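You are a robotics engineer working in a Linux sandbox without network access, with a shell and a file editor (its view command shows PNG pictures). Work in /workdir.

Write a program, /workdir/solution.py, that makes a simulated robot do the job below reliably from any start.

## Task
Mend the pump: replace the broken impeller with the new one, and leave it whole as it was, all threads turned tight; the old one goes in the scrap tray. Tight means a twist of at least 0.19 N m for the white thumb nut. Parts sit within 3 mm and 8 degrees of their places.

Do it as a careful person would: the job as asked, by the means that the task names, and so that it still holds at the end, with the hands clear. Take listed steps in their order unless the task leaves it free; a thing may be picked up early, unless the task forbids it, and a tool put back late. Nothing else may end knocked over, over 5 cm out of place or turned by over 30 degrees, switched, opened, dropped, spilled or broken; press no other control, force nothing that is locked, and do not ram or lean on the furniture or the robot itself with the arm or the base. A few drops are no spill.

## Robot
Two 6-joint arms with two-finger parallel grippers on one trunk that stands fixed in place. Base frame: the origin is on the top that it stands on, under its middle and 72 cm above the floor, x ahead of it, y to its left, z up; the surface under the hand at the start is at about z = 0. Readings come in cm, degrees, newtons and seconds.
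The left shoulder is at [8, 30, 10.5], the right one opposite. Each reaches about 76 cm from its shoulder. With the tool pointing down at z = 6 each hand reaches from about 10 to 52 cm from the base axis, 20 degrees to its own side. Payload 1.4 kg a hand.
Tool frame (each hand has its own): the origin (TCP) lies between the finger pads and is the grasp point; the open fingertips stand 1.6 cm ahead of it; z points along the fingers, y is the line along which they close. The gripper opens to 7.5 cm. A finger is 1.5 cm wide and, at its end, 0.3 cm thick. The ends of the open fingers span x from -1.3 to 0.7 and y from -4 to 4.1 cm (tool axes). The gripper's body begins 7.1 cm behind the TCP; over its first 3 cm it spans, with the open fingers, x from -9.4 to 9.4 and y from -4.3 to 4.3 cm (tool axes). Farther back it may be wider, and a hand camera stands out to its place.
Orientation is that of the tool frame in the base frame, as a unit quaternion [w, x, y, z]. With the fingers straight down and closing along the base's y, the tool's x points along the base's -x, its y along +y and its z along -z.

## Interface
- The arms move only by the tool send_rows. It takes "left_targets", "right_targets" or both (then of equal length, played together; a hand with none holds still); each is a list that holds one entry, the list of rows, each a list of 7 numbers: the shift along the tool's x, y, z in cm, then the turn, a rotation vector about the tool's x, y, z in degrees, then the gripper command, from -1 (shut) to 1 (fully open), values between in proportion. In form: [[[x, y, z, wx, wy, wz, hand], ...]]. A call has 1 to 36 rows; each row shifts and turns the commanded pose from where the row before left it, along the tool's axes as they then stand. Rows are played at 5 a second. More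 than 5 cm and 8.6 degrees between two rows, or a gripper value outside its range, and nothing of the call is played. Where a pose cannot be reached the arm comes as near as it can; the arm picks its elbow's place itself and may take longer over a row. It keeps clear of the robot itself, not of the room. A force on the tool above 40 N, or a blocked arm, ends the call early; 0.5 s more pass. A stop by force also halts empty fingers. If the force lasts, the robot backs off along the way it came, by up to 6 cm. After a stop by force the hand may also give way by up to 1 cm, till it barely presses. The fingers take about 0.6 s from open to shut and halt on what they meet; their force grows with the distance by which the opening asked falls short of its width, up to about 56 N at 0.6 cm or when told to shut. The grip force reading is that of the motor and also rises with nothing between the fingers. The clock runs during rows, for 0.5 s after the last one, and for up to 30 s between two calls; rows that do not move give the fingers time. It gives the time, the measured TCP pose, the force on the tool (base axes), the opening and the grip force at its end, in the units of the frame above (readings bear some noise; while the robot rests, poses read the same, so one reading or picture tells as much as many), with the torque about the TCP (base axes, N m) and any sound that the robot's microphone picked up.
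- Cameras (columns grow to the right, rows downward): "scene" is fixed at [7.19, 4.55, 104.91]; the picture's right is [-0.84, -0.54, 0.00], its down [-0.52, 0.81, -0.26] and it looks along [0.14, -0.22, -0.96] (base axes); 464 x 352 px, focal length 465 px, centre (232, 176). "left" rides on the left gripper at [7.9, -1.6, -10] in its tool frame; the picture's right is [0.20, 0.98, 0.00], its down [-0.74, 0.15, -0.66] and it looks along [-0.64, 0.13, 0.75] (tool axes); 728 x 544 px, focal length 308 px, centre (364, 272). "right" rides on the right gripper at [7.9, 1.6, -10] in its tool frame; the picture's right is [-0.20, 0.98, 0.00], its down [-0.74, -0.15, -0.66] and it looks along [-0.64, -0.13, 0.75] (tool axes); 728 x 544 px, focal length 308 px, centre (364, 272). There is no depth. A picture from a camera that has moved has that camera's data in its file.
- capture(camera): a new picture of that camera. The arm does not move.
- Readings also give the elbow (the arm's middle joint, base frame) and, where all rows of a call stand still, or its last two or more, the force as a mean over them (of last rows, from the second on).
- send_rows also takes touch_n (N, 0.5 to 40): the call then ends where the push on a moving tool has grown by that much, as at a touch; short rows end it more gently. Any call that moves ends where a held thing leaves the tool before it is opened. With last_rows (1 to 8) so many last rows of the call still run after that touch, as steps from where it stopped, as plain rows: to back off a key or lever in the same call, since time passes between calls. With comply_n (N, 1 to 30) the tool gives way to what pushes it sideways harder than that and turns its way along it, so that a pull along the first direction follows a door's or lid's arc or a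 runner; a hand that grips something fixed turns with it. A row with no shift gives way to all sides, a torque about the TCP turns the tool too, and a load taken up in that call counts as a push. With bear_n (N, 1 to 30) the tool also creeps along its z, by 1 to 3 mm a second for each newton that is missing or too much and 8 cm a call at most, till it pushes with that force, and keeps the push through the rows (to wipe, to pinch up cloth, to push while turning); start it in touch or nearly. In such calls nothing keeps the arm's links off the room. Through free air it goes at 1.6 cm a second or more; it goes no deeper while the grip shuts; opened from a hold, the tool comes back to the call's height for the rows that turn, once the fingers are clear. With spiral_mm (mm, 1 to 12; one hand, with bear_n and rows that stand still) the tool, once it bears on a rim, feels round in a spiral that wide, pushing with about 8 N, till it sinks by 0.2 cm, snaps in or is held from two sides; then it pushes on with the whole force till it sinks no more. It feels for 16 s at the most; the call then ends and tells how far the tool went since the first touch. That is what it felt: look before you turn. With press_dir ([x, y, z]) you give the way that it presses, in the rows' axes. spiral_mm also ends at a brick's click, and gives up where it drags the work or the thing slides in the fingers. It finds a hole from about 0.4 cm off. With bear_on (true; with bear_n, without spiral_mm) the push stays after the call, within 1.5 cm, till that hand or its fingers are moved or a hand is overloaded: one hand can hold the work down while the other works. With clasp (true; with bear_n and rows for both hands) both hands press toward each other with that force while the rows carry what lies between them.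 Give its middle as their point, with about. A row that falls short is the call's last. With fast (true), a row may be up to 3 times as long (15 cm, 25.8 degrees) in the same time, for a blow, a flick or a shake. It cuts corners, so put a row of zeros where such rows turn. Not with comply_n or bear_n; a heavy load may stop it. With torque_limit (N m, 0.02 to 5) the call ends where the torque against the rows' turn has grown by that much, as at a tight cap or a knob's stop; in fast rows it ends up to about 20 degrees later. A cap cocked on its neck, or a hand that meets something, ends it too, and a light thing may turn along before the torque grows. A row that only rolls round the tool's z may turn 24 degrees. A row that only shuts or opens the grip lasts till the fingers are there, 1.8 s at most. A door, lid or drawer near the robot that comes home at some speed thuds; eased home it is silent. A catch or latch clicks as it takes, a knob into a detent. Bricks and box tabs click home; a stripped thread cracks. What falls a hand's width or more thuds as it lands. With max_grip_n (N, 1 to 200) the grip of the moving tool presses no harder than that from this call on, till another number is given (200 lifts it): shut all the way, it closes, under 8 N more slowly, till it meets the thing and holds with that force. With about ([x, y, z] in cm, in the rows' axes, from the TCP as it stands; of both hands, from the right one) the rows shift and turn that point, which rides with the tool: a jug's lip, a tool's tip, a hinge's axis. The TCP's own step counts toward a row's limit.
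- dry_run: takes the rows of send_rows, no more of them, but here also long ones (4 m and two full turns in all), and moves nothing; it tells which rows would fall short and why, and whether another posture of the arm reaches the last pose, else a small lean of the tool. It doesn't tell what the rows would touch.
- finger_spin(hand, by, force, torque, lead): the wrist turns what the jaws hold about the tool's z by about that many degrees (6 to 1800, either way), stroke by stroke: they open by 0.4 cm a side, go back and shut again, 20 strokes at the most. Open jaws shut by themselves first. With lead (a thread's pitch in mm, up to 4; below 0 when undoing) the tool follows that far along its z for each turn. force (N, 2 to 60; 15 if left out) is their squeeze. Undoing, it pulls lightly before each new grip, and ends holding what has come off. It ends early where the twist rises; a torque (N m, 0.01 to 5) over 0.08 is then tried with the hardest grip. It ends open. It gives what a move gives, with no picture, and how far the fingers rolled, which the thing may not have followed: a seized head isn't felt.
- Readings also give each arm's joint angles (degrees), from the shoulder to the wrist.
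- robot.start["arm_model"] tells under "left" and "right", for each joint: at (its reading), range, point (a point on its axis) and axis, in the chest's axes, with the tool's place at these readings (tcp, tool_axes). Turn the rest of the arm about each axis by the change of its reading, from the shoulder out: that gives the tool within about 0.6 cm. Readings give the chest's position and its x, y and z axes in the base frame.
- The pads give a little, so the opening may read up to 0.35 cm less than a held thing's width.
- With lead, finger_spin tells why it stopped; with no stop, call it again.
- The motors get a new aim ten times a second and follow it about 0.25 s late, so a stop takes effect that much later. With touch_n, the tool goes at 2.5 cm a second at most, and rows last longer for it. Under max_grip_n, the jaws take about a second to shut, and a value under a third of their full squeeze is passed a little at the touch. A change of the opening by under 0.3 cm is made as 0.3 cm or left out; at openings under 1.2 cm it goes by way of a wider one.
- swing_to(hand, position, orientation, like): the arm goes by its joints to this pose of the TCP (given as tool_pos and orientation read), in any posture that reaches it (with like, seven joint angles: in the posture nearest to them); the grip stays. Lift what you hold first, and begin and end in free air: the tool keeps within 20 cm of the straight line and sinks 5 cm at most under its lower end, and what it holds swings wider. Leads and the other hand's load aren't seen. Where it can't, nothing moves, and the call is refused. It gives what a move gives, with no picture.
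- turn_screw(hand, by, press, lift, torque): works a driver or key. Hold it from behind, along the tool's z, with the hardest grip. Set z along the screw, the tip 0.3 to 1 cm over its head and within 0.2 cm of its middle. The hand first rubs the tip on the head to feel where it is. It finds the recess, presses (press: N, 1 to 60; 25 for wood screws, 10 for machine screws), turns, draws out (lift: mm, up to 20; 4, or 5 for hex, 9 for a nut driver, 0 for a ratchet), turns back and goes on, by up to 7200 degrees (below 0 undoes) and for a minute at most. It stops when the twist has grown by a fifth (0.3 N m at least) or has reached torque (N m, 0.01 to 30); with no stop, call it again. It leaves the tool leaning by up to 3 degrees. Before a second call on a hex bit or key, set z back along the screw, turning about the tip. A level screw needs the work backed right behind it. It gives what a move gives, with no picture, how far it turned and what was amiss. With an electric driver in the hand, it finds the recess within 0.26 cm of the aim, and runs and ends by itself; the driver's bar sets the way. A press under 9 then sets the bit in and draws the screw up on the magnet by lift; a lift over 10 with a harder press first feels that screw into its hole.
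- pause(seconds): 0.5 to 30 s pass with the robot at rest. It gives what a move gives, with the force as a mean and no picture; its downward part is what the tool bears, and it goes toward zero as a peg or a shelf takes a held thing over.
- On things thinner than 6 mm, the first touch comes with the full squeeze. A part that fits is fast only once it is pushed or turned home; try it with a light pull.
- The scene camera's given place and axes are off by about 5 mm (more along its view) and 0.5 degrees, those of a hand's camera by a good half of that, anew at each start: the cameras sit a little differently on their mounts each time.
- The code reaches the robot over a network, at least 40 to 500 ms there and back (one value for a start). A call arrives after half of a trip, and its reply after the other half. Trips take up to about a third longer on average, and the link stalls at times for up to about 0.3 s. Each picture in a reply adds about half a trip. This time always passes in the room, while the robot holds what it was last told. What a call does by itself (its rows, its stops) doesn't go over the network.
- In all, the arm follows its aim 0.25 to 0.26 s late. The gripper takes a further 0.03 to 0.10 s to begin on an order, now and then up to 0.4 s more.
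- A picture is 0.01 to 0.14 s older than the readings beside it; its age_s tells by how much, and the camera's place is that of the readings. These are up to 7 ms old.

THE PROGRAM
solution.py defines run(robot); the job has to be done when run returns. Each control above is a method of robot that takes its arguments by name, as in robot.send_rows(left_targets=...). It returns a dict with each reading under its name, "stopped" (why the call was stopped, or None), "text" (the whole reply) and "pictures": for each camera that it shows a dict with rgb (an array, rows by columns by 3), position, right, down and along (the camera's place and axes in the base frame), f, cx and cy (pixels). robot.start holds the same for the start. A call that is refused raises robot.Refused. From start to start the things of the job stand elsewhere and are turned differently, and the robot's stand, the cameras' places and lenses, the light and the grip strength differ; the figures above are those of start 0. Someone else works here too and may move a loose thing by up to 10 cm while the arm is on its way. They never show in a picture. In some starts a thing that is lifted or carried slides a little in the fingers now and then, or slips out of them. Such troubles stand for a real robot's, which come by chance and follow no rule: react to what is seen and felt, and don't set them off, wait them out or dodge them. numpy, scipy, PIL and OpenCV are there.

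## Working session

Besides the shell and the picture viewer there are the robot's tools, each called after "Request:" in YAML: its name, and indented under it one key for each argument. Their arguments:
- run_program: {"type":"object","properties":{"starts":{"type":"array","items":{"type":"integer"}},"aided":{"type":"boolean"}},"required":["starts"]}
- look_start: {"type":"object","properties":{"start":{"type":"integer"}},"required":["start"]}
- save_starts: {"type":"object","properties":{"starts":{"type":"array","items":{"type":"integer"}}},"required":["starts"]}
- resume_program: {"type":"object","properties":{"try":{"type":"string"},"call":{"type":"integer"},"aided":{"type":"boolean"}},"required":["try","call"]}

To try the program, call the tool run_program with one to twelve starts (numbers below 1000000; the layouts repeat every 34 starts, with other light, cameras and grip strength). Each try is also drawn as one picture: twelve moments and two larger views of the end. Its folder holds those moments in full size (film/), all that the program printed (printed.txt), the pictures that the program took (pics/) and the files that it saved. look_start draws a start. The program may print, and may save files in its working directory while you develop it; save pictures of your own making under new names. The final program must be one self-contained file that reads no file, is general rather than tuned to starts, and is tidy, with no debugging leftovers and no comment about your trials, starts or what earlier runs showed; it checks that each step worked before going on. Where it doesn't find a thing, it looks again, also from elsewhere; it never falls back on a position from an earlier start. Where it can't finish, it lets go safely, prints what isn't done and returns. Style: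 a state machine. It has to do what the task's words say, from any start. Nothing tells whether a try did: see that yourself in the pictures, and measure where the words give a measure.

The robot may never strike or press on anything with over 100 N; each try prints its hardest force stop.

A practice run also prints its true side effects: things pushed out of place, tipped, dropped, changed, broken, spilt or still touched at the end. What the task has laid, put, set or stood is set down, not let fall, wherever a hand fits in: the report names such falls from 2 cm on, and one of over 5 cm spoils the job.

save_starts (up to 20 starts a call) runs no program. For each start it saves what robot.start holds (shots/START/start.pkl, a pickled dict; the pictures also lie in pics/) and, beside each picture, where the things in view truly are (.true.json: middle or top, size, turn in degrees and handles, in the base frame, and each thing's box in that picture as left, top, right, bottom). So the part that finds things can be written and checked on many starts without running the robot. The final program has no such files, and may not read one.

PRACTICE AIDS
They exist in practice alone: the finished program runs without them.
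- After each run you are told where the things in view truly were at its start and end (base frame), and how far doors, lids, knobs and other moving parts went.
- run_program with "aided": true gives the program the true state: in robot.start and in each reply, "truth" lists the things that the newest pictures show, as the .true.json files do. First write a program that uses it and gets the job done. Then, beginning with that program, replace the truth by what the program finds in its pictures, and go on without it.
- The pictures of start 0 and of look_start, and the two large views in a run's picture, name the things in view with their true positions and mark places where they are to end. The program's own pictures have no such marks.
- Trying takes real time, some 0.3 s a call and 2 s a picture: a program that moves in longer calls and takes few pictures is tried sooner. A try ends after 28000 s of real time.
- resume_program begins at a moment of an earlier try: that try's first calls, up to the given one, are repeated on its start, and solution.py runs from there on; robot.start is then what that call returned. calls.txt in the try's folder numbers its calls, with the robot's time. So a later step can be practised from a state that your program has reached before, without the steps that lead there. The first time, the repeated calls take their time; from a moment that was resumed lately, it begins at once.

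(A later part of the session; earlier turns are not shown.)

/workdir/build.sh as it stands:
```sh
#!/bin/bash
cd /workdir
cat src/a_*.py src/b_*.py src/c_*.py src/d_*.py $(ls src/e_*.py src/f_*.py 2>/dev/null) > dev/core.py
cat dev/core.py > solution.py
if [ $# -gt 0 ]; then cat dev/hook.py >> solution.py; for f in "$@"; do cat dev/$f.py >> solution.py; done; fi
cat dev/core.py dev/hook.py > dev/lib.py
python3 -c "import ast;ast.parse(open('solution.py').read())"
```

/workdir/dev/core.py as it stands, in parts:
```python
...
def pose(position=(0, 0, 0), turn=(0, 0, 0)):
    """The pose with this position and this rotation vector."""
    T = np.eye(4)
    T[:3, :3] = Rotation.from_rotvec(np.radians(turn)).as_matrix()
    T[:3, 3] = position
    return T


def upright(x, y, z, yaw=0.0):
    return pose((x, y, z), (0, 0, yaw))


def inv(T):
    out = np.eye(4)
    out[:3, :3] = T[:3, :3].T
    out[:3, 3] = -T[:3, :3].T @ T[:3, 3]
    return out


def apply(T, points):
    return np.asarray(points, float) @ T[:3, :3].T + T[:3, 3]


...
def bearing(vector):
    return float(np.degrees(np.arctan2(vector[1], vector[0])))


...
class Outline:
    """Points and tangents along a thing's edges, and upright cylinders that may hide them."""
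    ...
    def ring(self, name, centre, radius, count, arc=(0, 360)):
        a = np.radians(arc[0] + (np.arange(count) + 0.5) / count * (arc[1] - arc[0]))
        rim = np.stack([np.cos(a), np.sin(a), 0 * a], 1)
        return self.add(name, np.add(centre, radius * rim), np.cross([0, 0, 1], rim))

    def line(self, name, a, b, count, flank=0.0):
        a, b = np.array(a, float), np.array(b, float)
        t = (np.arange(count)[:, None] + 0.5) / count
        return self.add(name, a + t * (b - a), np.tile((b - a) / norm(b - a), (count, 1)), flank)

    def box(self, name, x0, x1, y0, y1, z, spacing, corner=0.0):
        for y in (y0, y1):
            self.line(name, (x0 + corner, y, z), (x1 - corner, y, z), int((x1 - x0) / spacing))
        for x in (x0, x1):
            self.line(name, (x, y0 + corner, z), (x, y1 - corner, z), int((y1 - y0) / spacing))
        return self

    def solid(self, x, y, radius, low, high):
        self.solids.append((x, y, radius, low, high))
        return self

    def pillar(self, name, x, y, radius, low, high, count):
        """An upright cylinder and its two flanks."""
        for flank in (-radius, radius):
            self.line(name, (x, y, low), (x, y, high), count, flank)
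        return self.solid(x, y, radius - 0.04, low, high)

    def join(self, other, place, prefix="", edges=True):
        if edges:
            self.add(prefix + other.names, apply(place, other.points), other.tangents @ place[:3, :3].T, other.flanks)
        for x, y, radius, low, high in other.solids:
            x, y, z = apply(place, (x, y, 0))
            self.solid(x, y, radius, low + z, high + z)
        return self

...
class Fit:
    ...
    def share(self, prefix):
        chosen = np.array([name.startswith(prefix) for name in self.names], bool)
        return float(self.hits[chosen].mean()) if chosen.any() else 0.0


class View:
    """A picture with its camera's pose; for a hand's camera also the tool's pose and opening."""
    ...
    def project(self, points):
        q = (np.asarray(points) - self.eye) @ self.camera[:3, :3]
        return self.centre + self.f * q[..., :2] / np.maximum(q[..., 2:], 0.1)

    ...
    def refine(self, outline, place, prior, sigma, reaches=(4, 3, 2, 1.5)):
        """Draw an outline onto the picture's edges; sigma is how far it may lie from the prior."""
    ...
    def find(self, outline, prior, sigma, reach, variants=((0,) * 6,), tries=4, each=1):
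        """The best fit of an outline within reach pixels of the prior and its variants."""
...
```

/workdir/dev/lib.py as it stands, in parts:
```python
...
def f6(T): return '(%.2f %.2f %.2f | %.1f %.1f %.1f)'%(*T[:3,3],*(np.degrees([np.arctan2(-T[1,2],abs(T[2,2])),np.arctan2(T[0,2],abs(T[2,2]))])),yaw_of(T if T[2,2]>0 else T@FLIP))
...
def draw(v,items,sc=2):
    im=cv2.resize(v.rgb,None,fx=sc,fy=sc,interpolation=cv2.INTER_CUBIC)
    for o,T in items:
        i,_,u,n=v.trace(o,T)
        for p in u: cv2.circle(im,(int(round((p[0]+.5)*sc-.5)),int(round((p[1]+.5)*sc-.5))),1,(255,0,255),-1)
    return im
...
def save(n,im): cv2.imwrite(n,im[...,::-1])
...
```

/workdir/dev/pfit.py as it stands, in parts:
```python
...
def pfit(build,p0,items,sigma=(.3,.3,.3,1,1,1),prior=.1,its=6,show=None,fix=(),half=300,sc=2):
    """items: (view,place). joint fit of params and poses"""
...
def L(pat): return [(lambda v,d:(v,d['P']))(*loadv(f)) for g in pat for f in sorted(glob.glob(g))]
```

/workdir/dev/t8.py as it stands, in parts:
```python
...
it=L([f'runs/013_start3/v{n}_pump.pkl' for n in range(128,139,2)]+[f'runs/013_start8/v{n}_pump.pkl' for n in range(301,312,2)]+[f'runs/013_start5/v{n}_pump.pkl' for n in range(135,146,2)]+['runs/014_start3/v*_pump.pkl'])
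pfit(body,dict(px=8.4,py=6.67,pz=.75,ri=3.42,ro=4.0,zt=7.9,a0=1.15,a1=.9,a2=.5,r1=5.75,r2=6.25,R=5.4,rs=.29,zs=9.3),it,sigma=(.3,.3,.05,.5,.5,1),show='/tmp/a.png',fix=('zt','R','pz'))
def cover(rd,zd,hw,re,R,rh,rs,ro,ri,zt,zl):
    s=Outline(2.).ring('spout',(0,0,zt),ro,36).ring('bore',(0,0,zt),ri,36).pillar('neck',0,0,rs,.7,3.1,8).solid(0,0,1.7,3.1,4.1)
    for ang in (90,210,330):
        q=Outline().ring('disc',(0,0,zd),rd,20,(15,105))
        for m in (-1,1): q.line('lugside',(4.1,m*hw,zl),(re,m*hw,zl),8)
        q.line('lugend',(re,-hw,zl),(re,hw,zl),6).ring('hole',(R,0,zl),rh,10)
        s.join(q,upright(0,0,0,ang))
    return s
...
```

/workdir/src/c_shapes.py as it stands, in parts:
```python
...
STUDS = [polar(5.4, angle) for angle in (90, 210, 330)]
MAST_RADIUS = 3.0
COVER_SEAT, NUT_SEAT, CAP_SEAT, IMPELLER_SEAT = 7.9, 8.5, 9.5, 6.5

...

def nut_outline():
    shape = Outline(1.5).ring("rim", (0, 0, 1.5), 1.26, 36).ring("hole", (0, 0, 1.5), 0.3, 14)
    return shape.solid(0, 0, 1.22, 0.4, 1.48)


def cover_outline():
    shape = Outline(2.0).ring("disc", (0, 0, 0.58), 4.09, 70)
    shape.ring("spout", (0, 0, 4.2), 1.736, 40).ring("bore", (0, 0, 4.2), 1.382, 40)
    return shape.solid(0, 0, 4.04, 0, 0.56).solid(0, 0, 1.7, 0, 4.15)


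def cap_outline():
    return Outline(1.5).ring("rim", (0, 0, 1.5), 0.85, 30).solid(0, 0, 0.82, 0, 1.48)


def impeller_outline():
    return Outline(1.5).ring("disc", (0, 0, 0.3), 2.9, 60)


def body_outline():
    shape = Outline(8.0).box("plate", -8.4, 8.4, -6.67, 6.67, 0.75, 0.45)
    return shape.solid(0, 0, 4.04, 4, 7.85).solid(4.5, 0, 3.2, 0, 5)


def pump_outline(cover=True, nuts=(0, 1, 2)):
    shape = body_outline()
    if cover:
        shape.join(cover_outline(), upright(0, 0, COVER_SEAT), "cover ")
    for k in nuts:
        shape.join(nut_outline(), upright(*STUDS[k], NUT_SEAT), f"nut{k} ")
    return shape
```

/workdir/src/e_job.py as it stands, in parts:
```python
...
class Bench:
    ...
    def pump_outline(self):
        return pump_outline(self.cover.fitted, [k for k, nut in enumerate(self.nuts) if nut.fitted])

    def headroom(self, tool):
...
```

View /tmp/m.png

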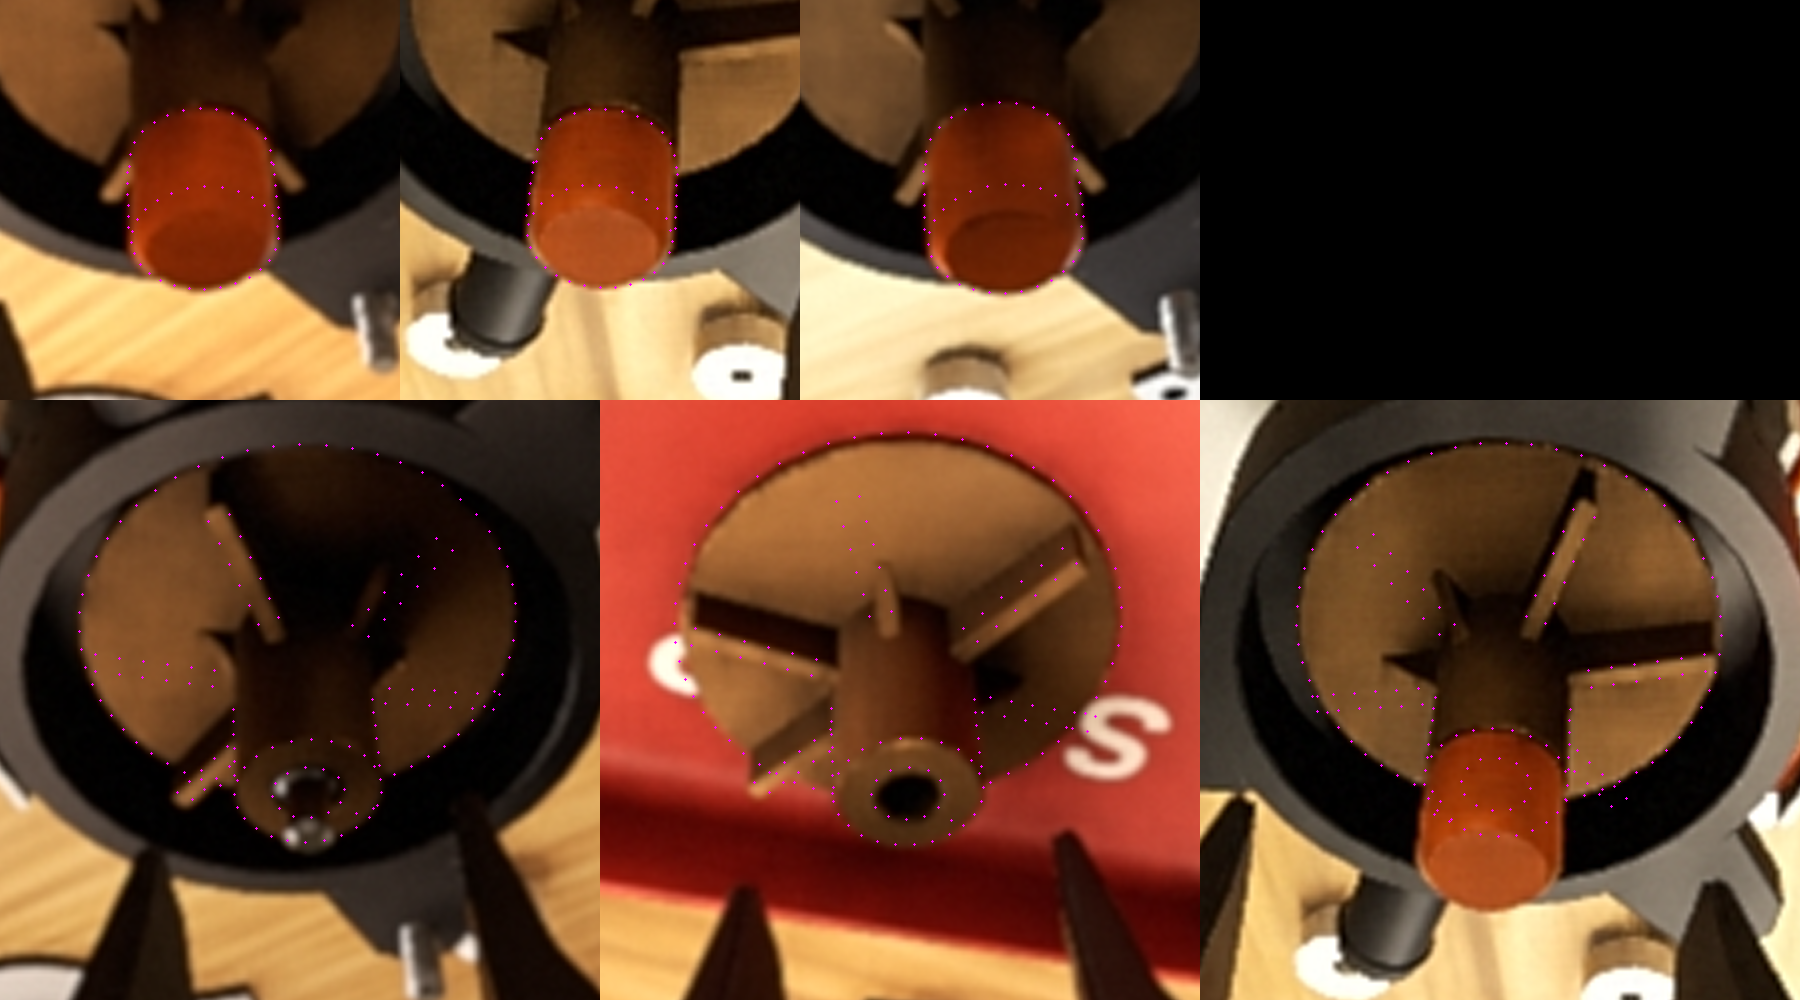

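View /tmp/s.png

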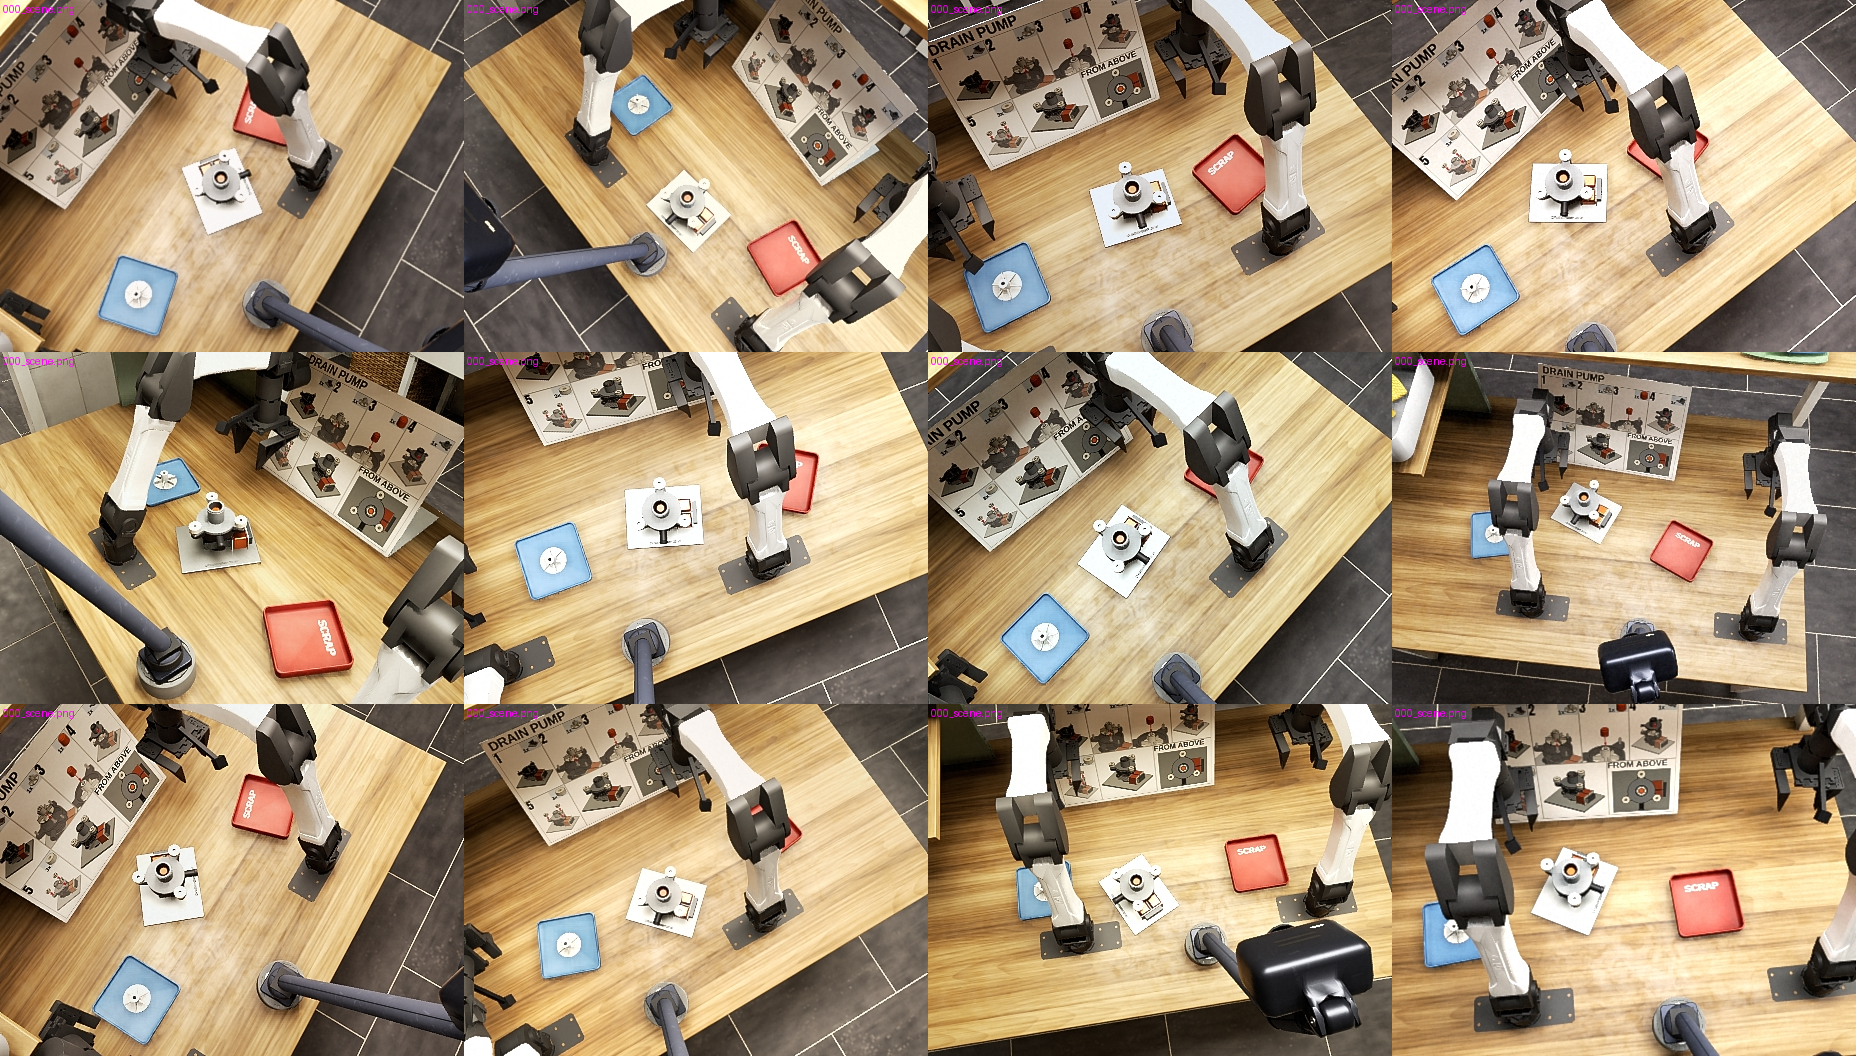

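```bash
cd /workdir
cat shots/3/pics/000_scene.true.json | head -c 1800; echo; cat > dev/t9.py <<'E'
from pfit import *
import pickle,json
R='runs/014_start3/'
def cap(r,rt,zt,rb,zb):
    return Outline(.8).ring('top',(0,0,zt),rt,28).ring('foot',(0,0,zb),rb,28).pillar('side',0,0,r,.2,1.25,6)
def B():
    s=Outline(8.).box('plate',-8.4,8.4,-6.67,6.67,.75,.45).ring('wall',(0,0,7.9),3.5,60)
    for ang in (90,210,330):
        q=Outline().ring('outer',(0,0,7.9),4.05,14,(19,101))
        for m in (-1,1): q.line('lugside',(4,m*1.14,7.9),(5.77,m*.86,7.9),7).line('lugch',(5.77,m*.86,7.9),(6.26,m*.38,7.9),2)
        s.join(q,upright(0,0,0,ang))
    return s.solid(0,0,3.95,5,7.85).solid(4.5,0,3.2,0,5).solid(0,0,.85,7.9,11)
def pumps(pat): return [(v,v.refine(B(),T,T,np.array((.3,.3,.3,1,1,1))).place) for v,T in L(pat)]
it=pumps([f'runs/013_start3/v{n}_pump.pkl' for n in range(128,139,2)]+[f'runs/013_start8/v{n}_pump.pkl' for n in range(301,312,2)]+[f'runs/013_start5/v{n}_pump.pkl' for n in range(135,146,2)])
pfit(cap,dict(r=.89,rt=.7,zt=1.58,rb=.87,zb=.13),[(v,T@upright(0,0,9.5)) for v,T in it],sigma=(.03,.03,.01,.1,.1,.1),show='/tmp/a.png',half=200,sc=4)
def nut(r,rh,rs,zf,rf):
    return Outline(1.2).ring('rim',(0,0,1.5),r,36).ring('hole',(0,0,1.5),rh,12).ring('foot',(0,0,zf),rf,30).pillar('side',0,0,rs,.5,1.45,3)
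it=[x for r,b in ((3,108),(8,280),(5,115)) for f in sorted(glob.glob(f'runs/013_start{r}/v*_l*.pkl')) if int(f.split('/v')[1][:3])<=b for x in L([f])]
print(len(it))
pfit(nut,dict(r=1.26,rh=.3,rs=1.26,zf=.4,rf=1.26),it,sigma=(.3,.3,.3,1,1,1),show='/tmp/b.png',half=200,sc=4,fix=('r',))
def shot(i):
    s=pickle.load(open(f'shots/{i}/start.pkl','rb')); T={t['name']:t for t in json.load(open(f'shots/{i}/pics/000_scene.true.json')) if 'centre' in t}
    return View(s['pictures']['scene']),{n:upright(*t['centre'][:2],0,t['yaw']) for n,t in T.items()}
S=[shot(i) for i in (2,8,17,26,3,30,0,11,7)]
def leaf(x0,x1,z0,z1,w):
    s=Outline(10.).line('bottom',(x0,-w,z0),(x0,w,z0),60).line('top',(x1,-w,z1),(x1,w,z1),40)
    for y in (-w,w): s.line('side',(x0,y,z0),(x1,y,z1),40)
    return s
it=[(v,T['pump leaflet']@upright(0,0,0,90)@upright(-9.65,0,0)) for v,T in S]
ims=[draw(v,[(leaf(0,14,0.2,26.5,21),T)],2)[:450,:900] for v,T in it[:4]]
a,b=[cv2.imread(f)[...,::-1] for f in ('/tmp/a.png','/tmp/b.png')]
save('/tmp/m.png',np.vstack([np.pad(a,((0,0),(0,600),(0,0))),np.pad(b,((0,0),(0,600),(0,0))),np.hstack(ims[:2]),np.hstack(ims[2:])]))
E
python3 dev/t9.py
```

```text
{"time_s": 0.0, "things": [{"name": "drain pump body", "centre": [26.7, -6.6, 5.2], "size": [17.0, 13.6, 10.3], "yaw": -101.0, "tilt": 0, "foot_top_z": [0.0, 10.3], "box": [161, 168, 254, 248]}, {"name": "new impeller", "centre": [23.9, 23.7, 1.9], "size": [5.8, 5.8, 3.0], "yaw": -91.0, "tilt": 0, "foot_top_z": [0.4, 3.4], "box": [64, 271, 94, 301]}, {"name": "grey pump cover", "centre": [27.8, -6.8, 10.0], "size": [11.8, 10.4, 4.2], "yaw": -101.0, "tilt": 0, "foot_top_z": [7.9, 12.1], "box": [185, 173, 235, 220]}, {"name": "orange shaft cap", "centre": [26.7, -6.6, 10.3], "size": [1.7, 1.7, 1.5], "yaw": -101.0, "tilt":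 0, "foot_top_z": [9.5, 11.0], "box": [200, 186, 209, 194]}, {"name": "white thumb nut", "centre": [32.0, -7.6, 9.2], "size": [2.5, 2.5, 1.5], "yaw": -101.0, "tilt": 0, "foot_top_z": [8.5, 10.0], "box": [191, 162, 203, 175]}, {"name": "white thumb nut", "centre": [24.9, -1.5, 9.2], "size": [2.5, 2.5, 1.5], "yaw": -101.0, "tilt": 0, "foot_top_z": [8.5, 10.0], "box": [179, 205, 192, 218]}, {"name": "white thumb nut", "centre": [23.2, -10.7, 9.2], "size": [2.5, 2.5, 1.5], "yaw": -101.0, "tilt": 0, "foot_top_z": [8.5, 10.0], "box": [225, 191, 238, 205]}, {"name": "scrap tray", "top": [22.9, -29.5, 0.4], "size": [13.4, 13.4], "yaw": -77.0}, {"name": "blue spares tray", "centre": [23.9, 23.7, 0.6], "size": [14.0, 14.0, 1.2], "yaw": -91.0, "tilt": 0, "foot_top_z": [0.0, 1.2], "box": [35, 242, 123, 333]}, {"name": "scrap tray", "centre": [22.9, -29.5, 1.3], "size": [14.0, 14.0, 2.5], "yaw": -77.0, "tilt": 0, "foot_top_z": [0.0, 2.5], "box": [264, 134, 338, 215]}, {"name": "pump leaflet", "centre": [58.4, -3.6, 13.3], "size": [42.0, 19.3, 26.5], "yaw": -92.0, "tilt": 0, "foot_top_z": [0.0, 26.5], "box": [0, 0, 232, 171]}]}
r=0.894(0.004) rt=0.675(0.005) zt=1.593(0.010) rb=0.904(0.007) zb=0.180(0.017)
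 scores [0.75 0.82 0.79 0.84 0.61 0.53 0.77 0.79 0.8  0.86 0.67 0.45 0.73 0.73 0.86 0.84 0.75 0.38] {'top': 0.66, 'foot': 0.77, 'side': 0.79}
18
r=1.260(0.001) rh=0.289(0.006) rs=1.276(0.010) zf=0.495(0.016) rf=1.262(0.011)
 scores [0.82 0.97 0.88 0.99 0.94 0.96 0.62 0.87 0.61 0.89 0.65 0.86 0.79 0.94 0.54 0.79 0.55 0.77] {'rim': 0.79, 'hole': 0.75, 'foot': 0.9, 'side': 0.96}Traceback (most recent call last):
  File "/workdir/dev/t9.py", line 29, in <module>
    it=[(v,T['pump leaflet']@upright(0,0,0,90)@upright(-9.65,0,0)) for v,T in S]
           ~^^^^^^^^^^^^^^^^
KeyError: 'pump leaflet'
```

View /tmp/m.png

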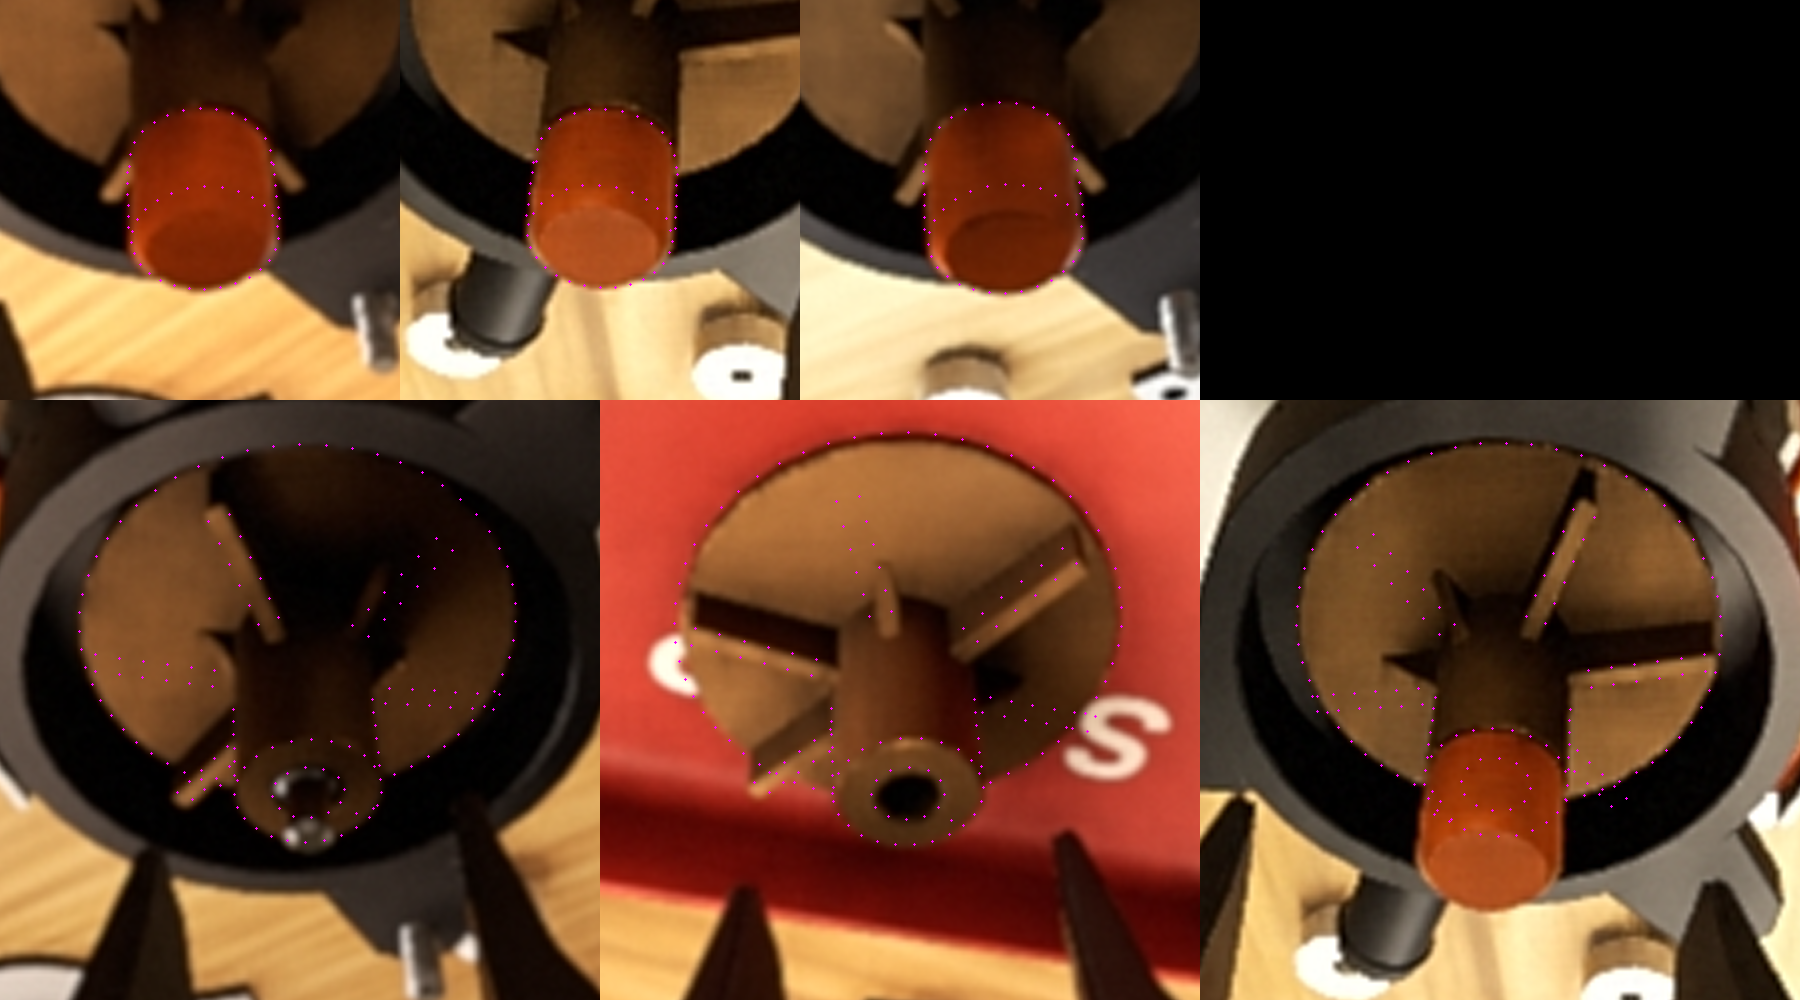

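```bash
cd /workdir; sed -i "s/fix=('zt','R','pz')/fix=('R','pz')/" dev/t8.py; python3 dev/t8.py | head -2
cat > dev/t10.py <<'E'
from pfit import *
import pickle,json
def shot(i):
    s=pickle.load(open(f'shots/{i}/start.pkl','rb')); T={t['name']:t for c in ('left','right','scene') for t in json.load(open(f'shots/{i}/pics/000_{c}.true.json'))['things'] if 'centre' in t}
    return View(s['pictures']['scene']),{n:upright(*t['centre'][:2],0,t['yaw']) for n,t in T.items()}
if __name__=='__main__':
  S=[shot(i) for i in (2,8,17,26,3,30,0,11,7)]
  def leaf(x0,x1,z0,z1,w):
    s=Outline(10.).line('bottom',(x0,-w,z0),(x0,w,z0),60).line('top',(x1,-w,z1),(x1,w,z1),40)
    for y in (-w,w): s.line('side',(x0,y,z0),(x1,y,z1),40)
    return s
  it=[(v,T['pump leaflet']@upright(0,0,0,90)@upright(-9.65,0,0)) for v,T in S]
  ims=[draw(v,[(leaf(0,14,0.2,26.5,21),T)],2)[:520,:900] for v,T in it[:4]]
  save('/tmp/m.png',np.vstack([np.hstack(ims[:2]),np.hstack(ims[2:])]))
E
python3 dev/t10.py
```

```text
px=8.399(0.006) py=6.670(0.004) pz=0.750(0.001) ri=3.502(0.003) ro=4.066(0.003) zt=7.837(0.009) a0=1.149(0.005) a1=0.868(0.007) a2=0.376(0.016) r1=5.782(0.017) r2=6.275(0.006) R=5.400(0.001) rs=0.298(0.003) zs=9.300(0.012)
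 scores [0.89 0.84 0.84 0.77 0.84 0.87 0.79 0.87 0.82 0.86 0.86 0.79 0.87 0.87 0.84 0.8  0.87 0.81 0.83 0.89 0.82 0.83 0.9  0.86 0.84] {'plate': 0.88, 'wall': 0.94, 'outer': 0.91, 'lugside': 0.91, 'lugch': 0.86, 'lugend': 0.76, 'stud': 0.61, 'studtop': 0.55}
```

View /tmp/m.png

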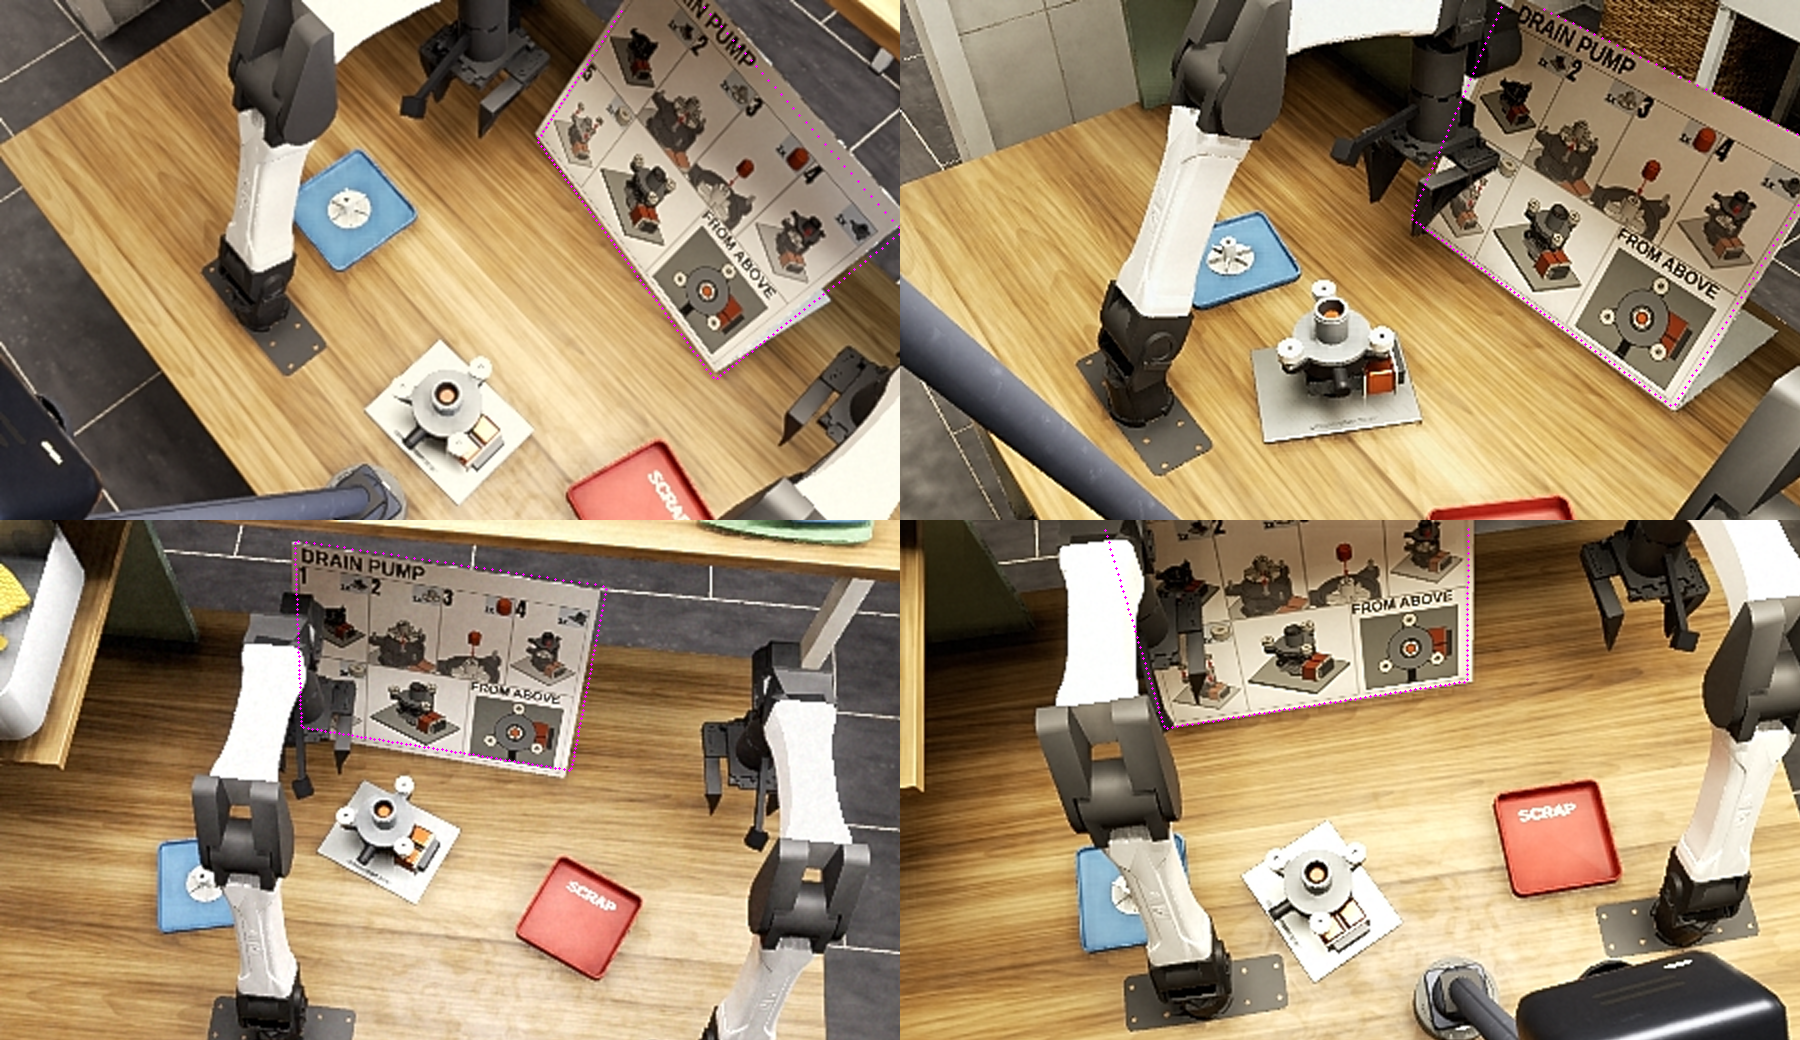

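```bash
cd /workdir; python3 - <<'E'
import re
s=open('src/c_shapes.py').read()
i=s.index('def nut_outline')
s=s[:i]+'''def nut_outline():
    shape = Outline(1.2).ring("rim", (0, 0, 1.5), 1.26, 30).ring("hole", (0, 0, 1.5), 0.29, 10)
    return shape.ring("foot", (0, 0, 0.48), 1.26, 26).pillar("side", 0, 0, 1.27, 0.5, 1.45, 3)


def cap_outline():
    shape = Outline(0.8).ring("top", (0, 0, 1.5), 0.67, 24).ring("foot", (0, 0, 0.1), 0.89, 28)
    return shape.pillar("side", 0, 0, 0.89, 0.15, 1.2, 7)


def impeller_outline(vanes=range(30, 360, 60)):
    shape = Outline(1.5).ring("disc", (0, 0, 0.3), 2.9, 60).ring("hub", (0, 0, 3), 0.89, 20)
    shape.ring("bore", (0, 0, 3), 0.42, 10).pillar("side", 0, 0, 0.89, 1.4, 2.9, 6).solid(0, 0, 0.85, 0, 1.4)
    for angle in vanes:
        vane = Outline()
        for y in (-0.13, 0.13):
            vane.line("vane", (1.0, y, 1.13), (2.8, y, 1.05), 6)
        shape.join(vane, upright(0, 0, 0, angle))
    return shape


def cover_outline():
    shape = Outline(1.5).ring("spout", (0, 0, 4.18), 1.73, 30).ring("bore", (0, 0, 4.18), 1.37, 30)
    third = Outline().ring("disc", (0, 0, 0.58), 4.1, 20, (15, 105)).ring("hole", (5.4, 0, 0.58), 0.365, 8)
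    for y in (-0.91, 0.91):
        third.line("lug", (4.1, y, 0.58), (6.3, y, 0.58), 8)
    third.line("lug", (6.3, -0.91, 0.58), (6.3, 0.91, 0.58), 5).solid(4.6, 0, 0.9, 0, 0.5).solid(5.5, 0, 0.9, 0, 0.5)
    for stud in STUDS:
        shape.join(third, upright(0, 0, 0, bearing(stud)))
    return shape.solid(0, 0, 4.04, 0, 0.55).solid(0, 0, 1.68, 0, 4.12)


def body_outline(uncovered):
    shape = Outline(8.0).box("plate", -8.4, 8.4, -6.67, 6.67, 0.75, 0.5)
    third = Outline().solid(5.3, 0, 0.95, 6.6, 7.75)
    if uncovered:
        z = 7.82
        shape.ring("wall", (0, 0, z), 3.5, 54)
        third.ring("rim", (0, 0, z), 4.06, 14, (19, 101)).pillar("stud", 5.4, 0, 0.3, 8.0, 8.9, 3)
        for way in (-1, 1):
            third.line("lug", (4, 1.15 * way, z), (5.78, 0.87 * way, z), 7)
            third.line("lug", (5.78, 0.87 * way, z), (6.27, 0.38 * way, z), 2)
        third.line("lug", (6.27, -0.38, z), (6.27, 0.38, z), 2)
    for stud in STUDS:
        shape.join(third, upright(0, 0, 0, bearing(stud)))
    return shape.solid(0, 0, 3.95, 5, 7.75).solid(4.5, 0, 3.2, 0, 5).solid(0, 0, 0.4, 7, 10.3)


def tray_outline(height):
    return Outline().box("rim", -6.95, 6.95, -6.95, 6.95, height, 0.4, corner=1.2)


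def leaflet_outline():
    """The leaflet stands on its lower edge, along y, and leans away along x."""
    sheet = Outline().line("edge", (0, -21, 0), (0, 21, 0), 70).line("edge", (29.7, -21, 0), (29.7, 21, 0), 20)
    for y in (-21, 21):
        sheet.line("edge", (0, y, 0), (29.7, y, 0), 24)
    sheet.box("panel", 0.9, 11.2, -19.7, -6.9, 0, 0.7)
    return Outline().join(sheet, pose((0, 0, 0.2), (0, -62, 0)))
'''
s=s.replace('MAST_RADIUS = 3.0\n','')
open('src/c_shapes.py','w').write(s)
s=open('src/e_job.py').read()
s=s.replace('''        return pump_outline(self.cover.fitted, [k for k, nut in enumerate(self.nuts) if nut.fitted])
''','''        shape = body_outline(not self.cover.fitted)
        for part in self.parts:
            if part.fitted:
                shape.join(part.outline, part.seat, part.name + " ", part is self.cover or part in self.nuts)
        return shape
''')
open('src/e_job.py','w').write(s)
E
./build.sh; cat > dev/t11.py <<'E'
from t10 import *
ims=[]
for i in (8,17,26):
    v,T=shot(i); L0=T['pump leaflet']@upright(0,0,0,90)@upright(-9.65,0,0)
    f=v.find(leaflet_outline(),L0,(2,2,.5,.5,.5,2),8); print(f.score,f.share('edge'),f.share('panel'),f6(inv(L0)@f.place))
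    S=14; X,Y=np.meshgrid(np.arange(32*S)[::-1]/S-1,np.arange(44*S)[::-1]/S-22,indexing='ij')
    px=v.project(apply(f.place@pose((0,0,.2),(0,-62,0)),np.stack([X,Y,0*X],-1).reshape(-1,3))).reshape(*X.shape,2).astype(np.float32)
    im=cv2.remap(v.rgb,px,None,cv2.INTER_CUBIC)
    cv2.rectangle(im,(int((22+6.9)*S),int((31-11.2)*S)),(int((22+19.7)*S),int((31-.9)*S)),(255,0,255),1); cv2.rectangle(im,(S,int(1.3*S)),(43*S,31*S),(255,0,255),1)
    ims.append(im)
save('/tmp/m.png',np.hstack(ims))
E
python3 dev/t11.py
```

```text
0.7040816326530612 0.8106060606060606 0.484375 (-0.92 -0.09 0.68 | 0.0 0.2 -0.3)
0.6336633663366337 0.5869565217391305 0.734375 (-1.21 0.65 0.05 | 0.1 0.2 0.7)
0.6896551724137931 0.7545454545454545 0.578125 (-0.03 0.03 -0.11 | -0.0 -0.0 -0.3)
```

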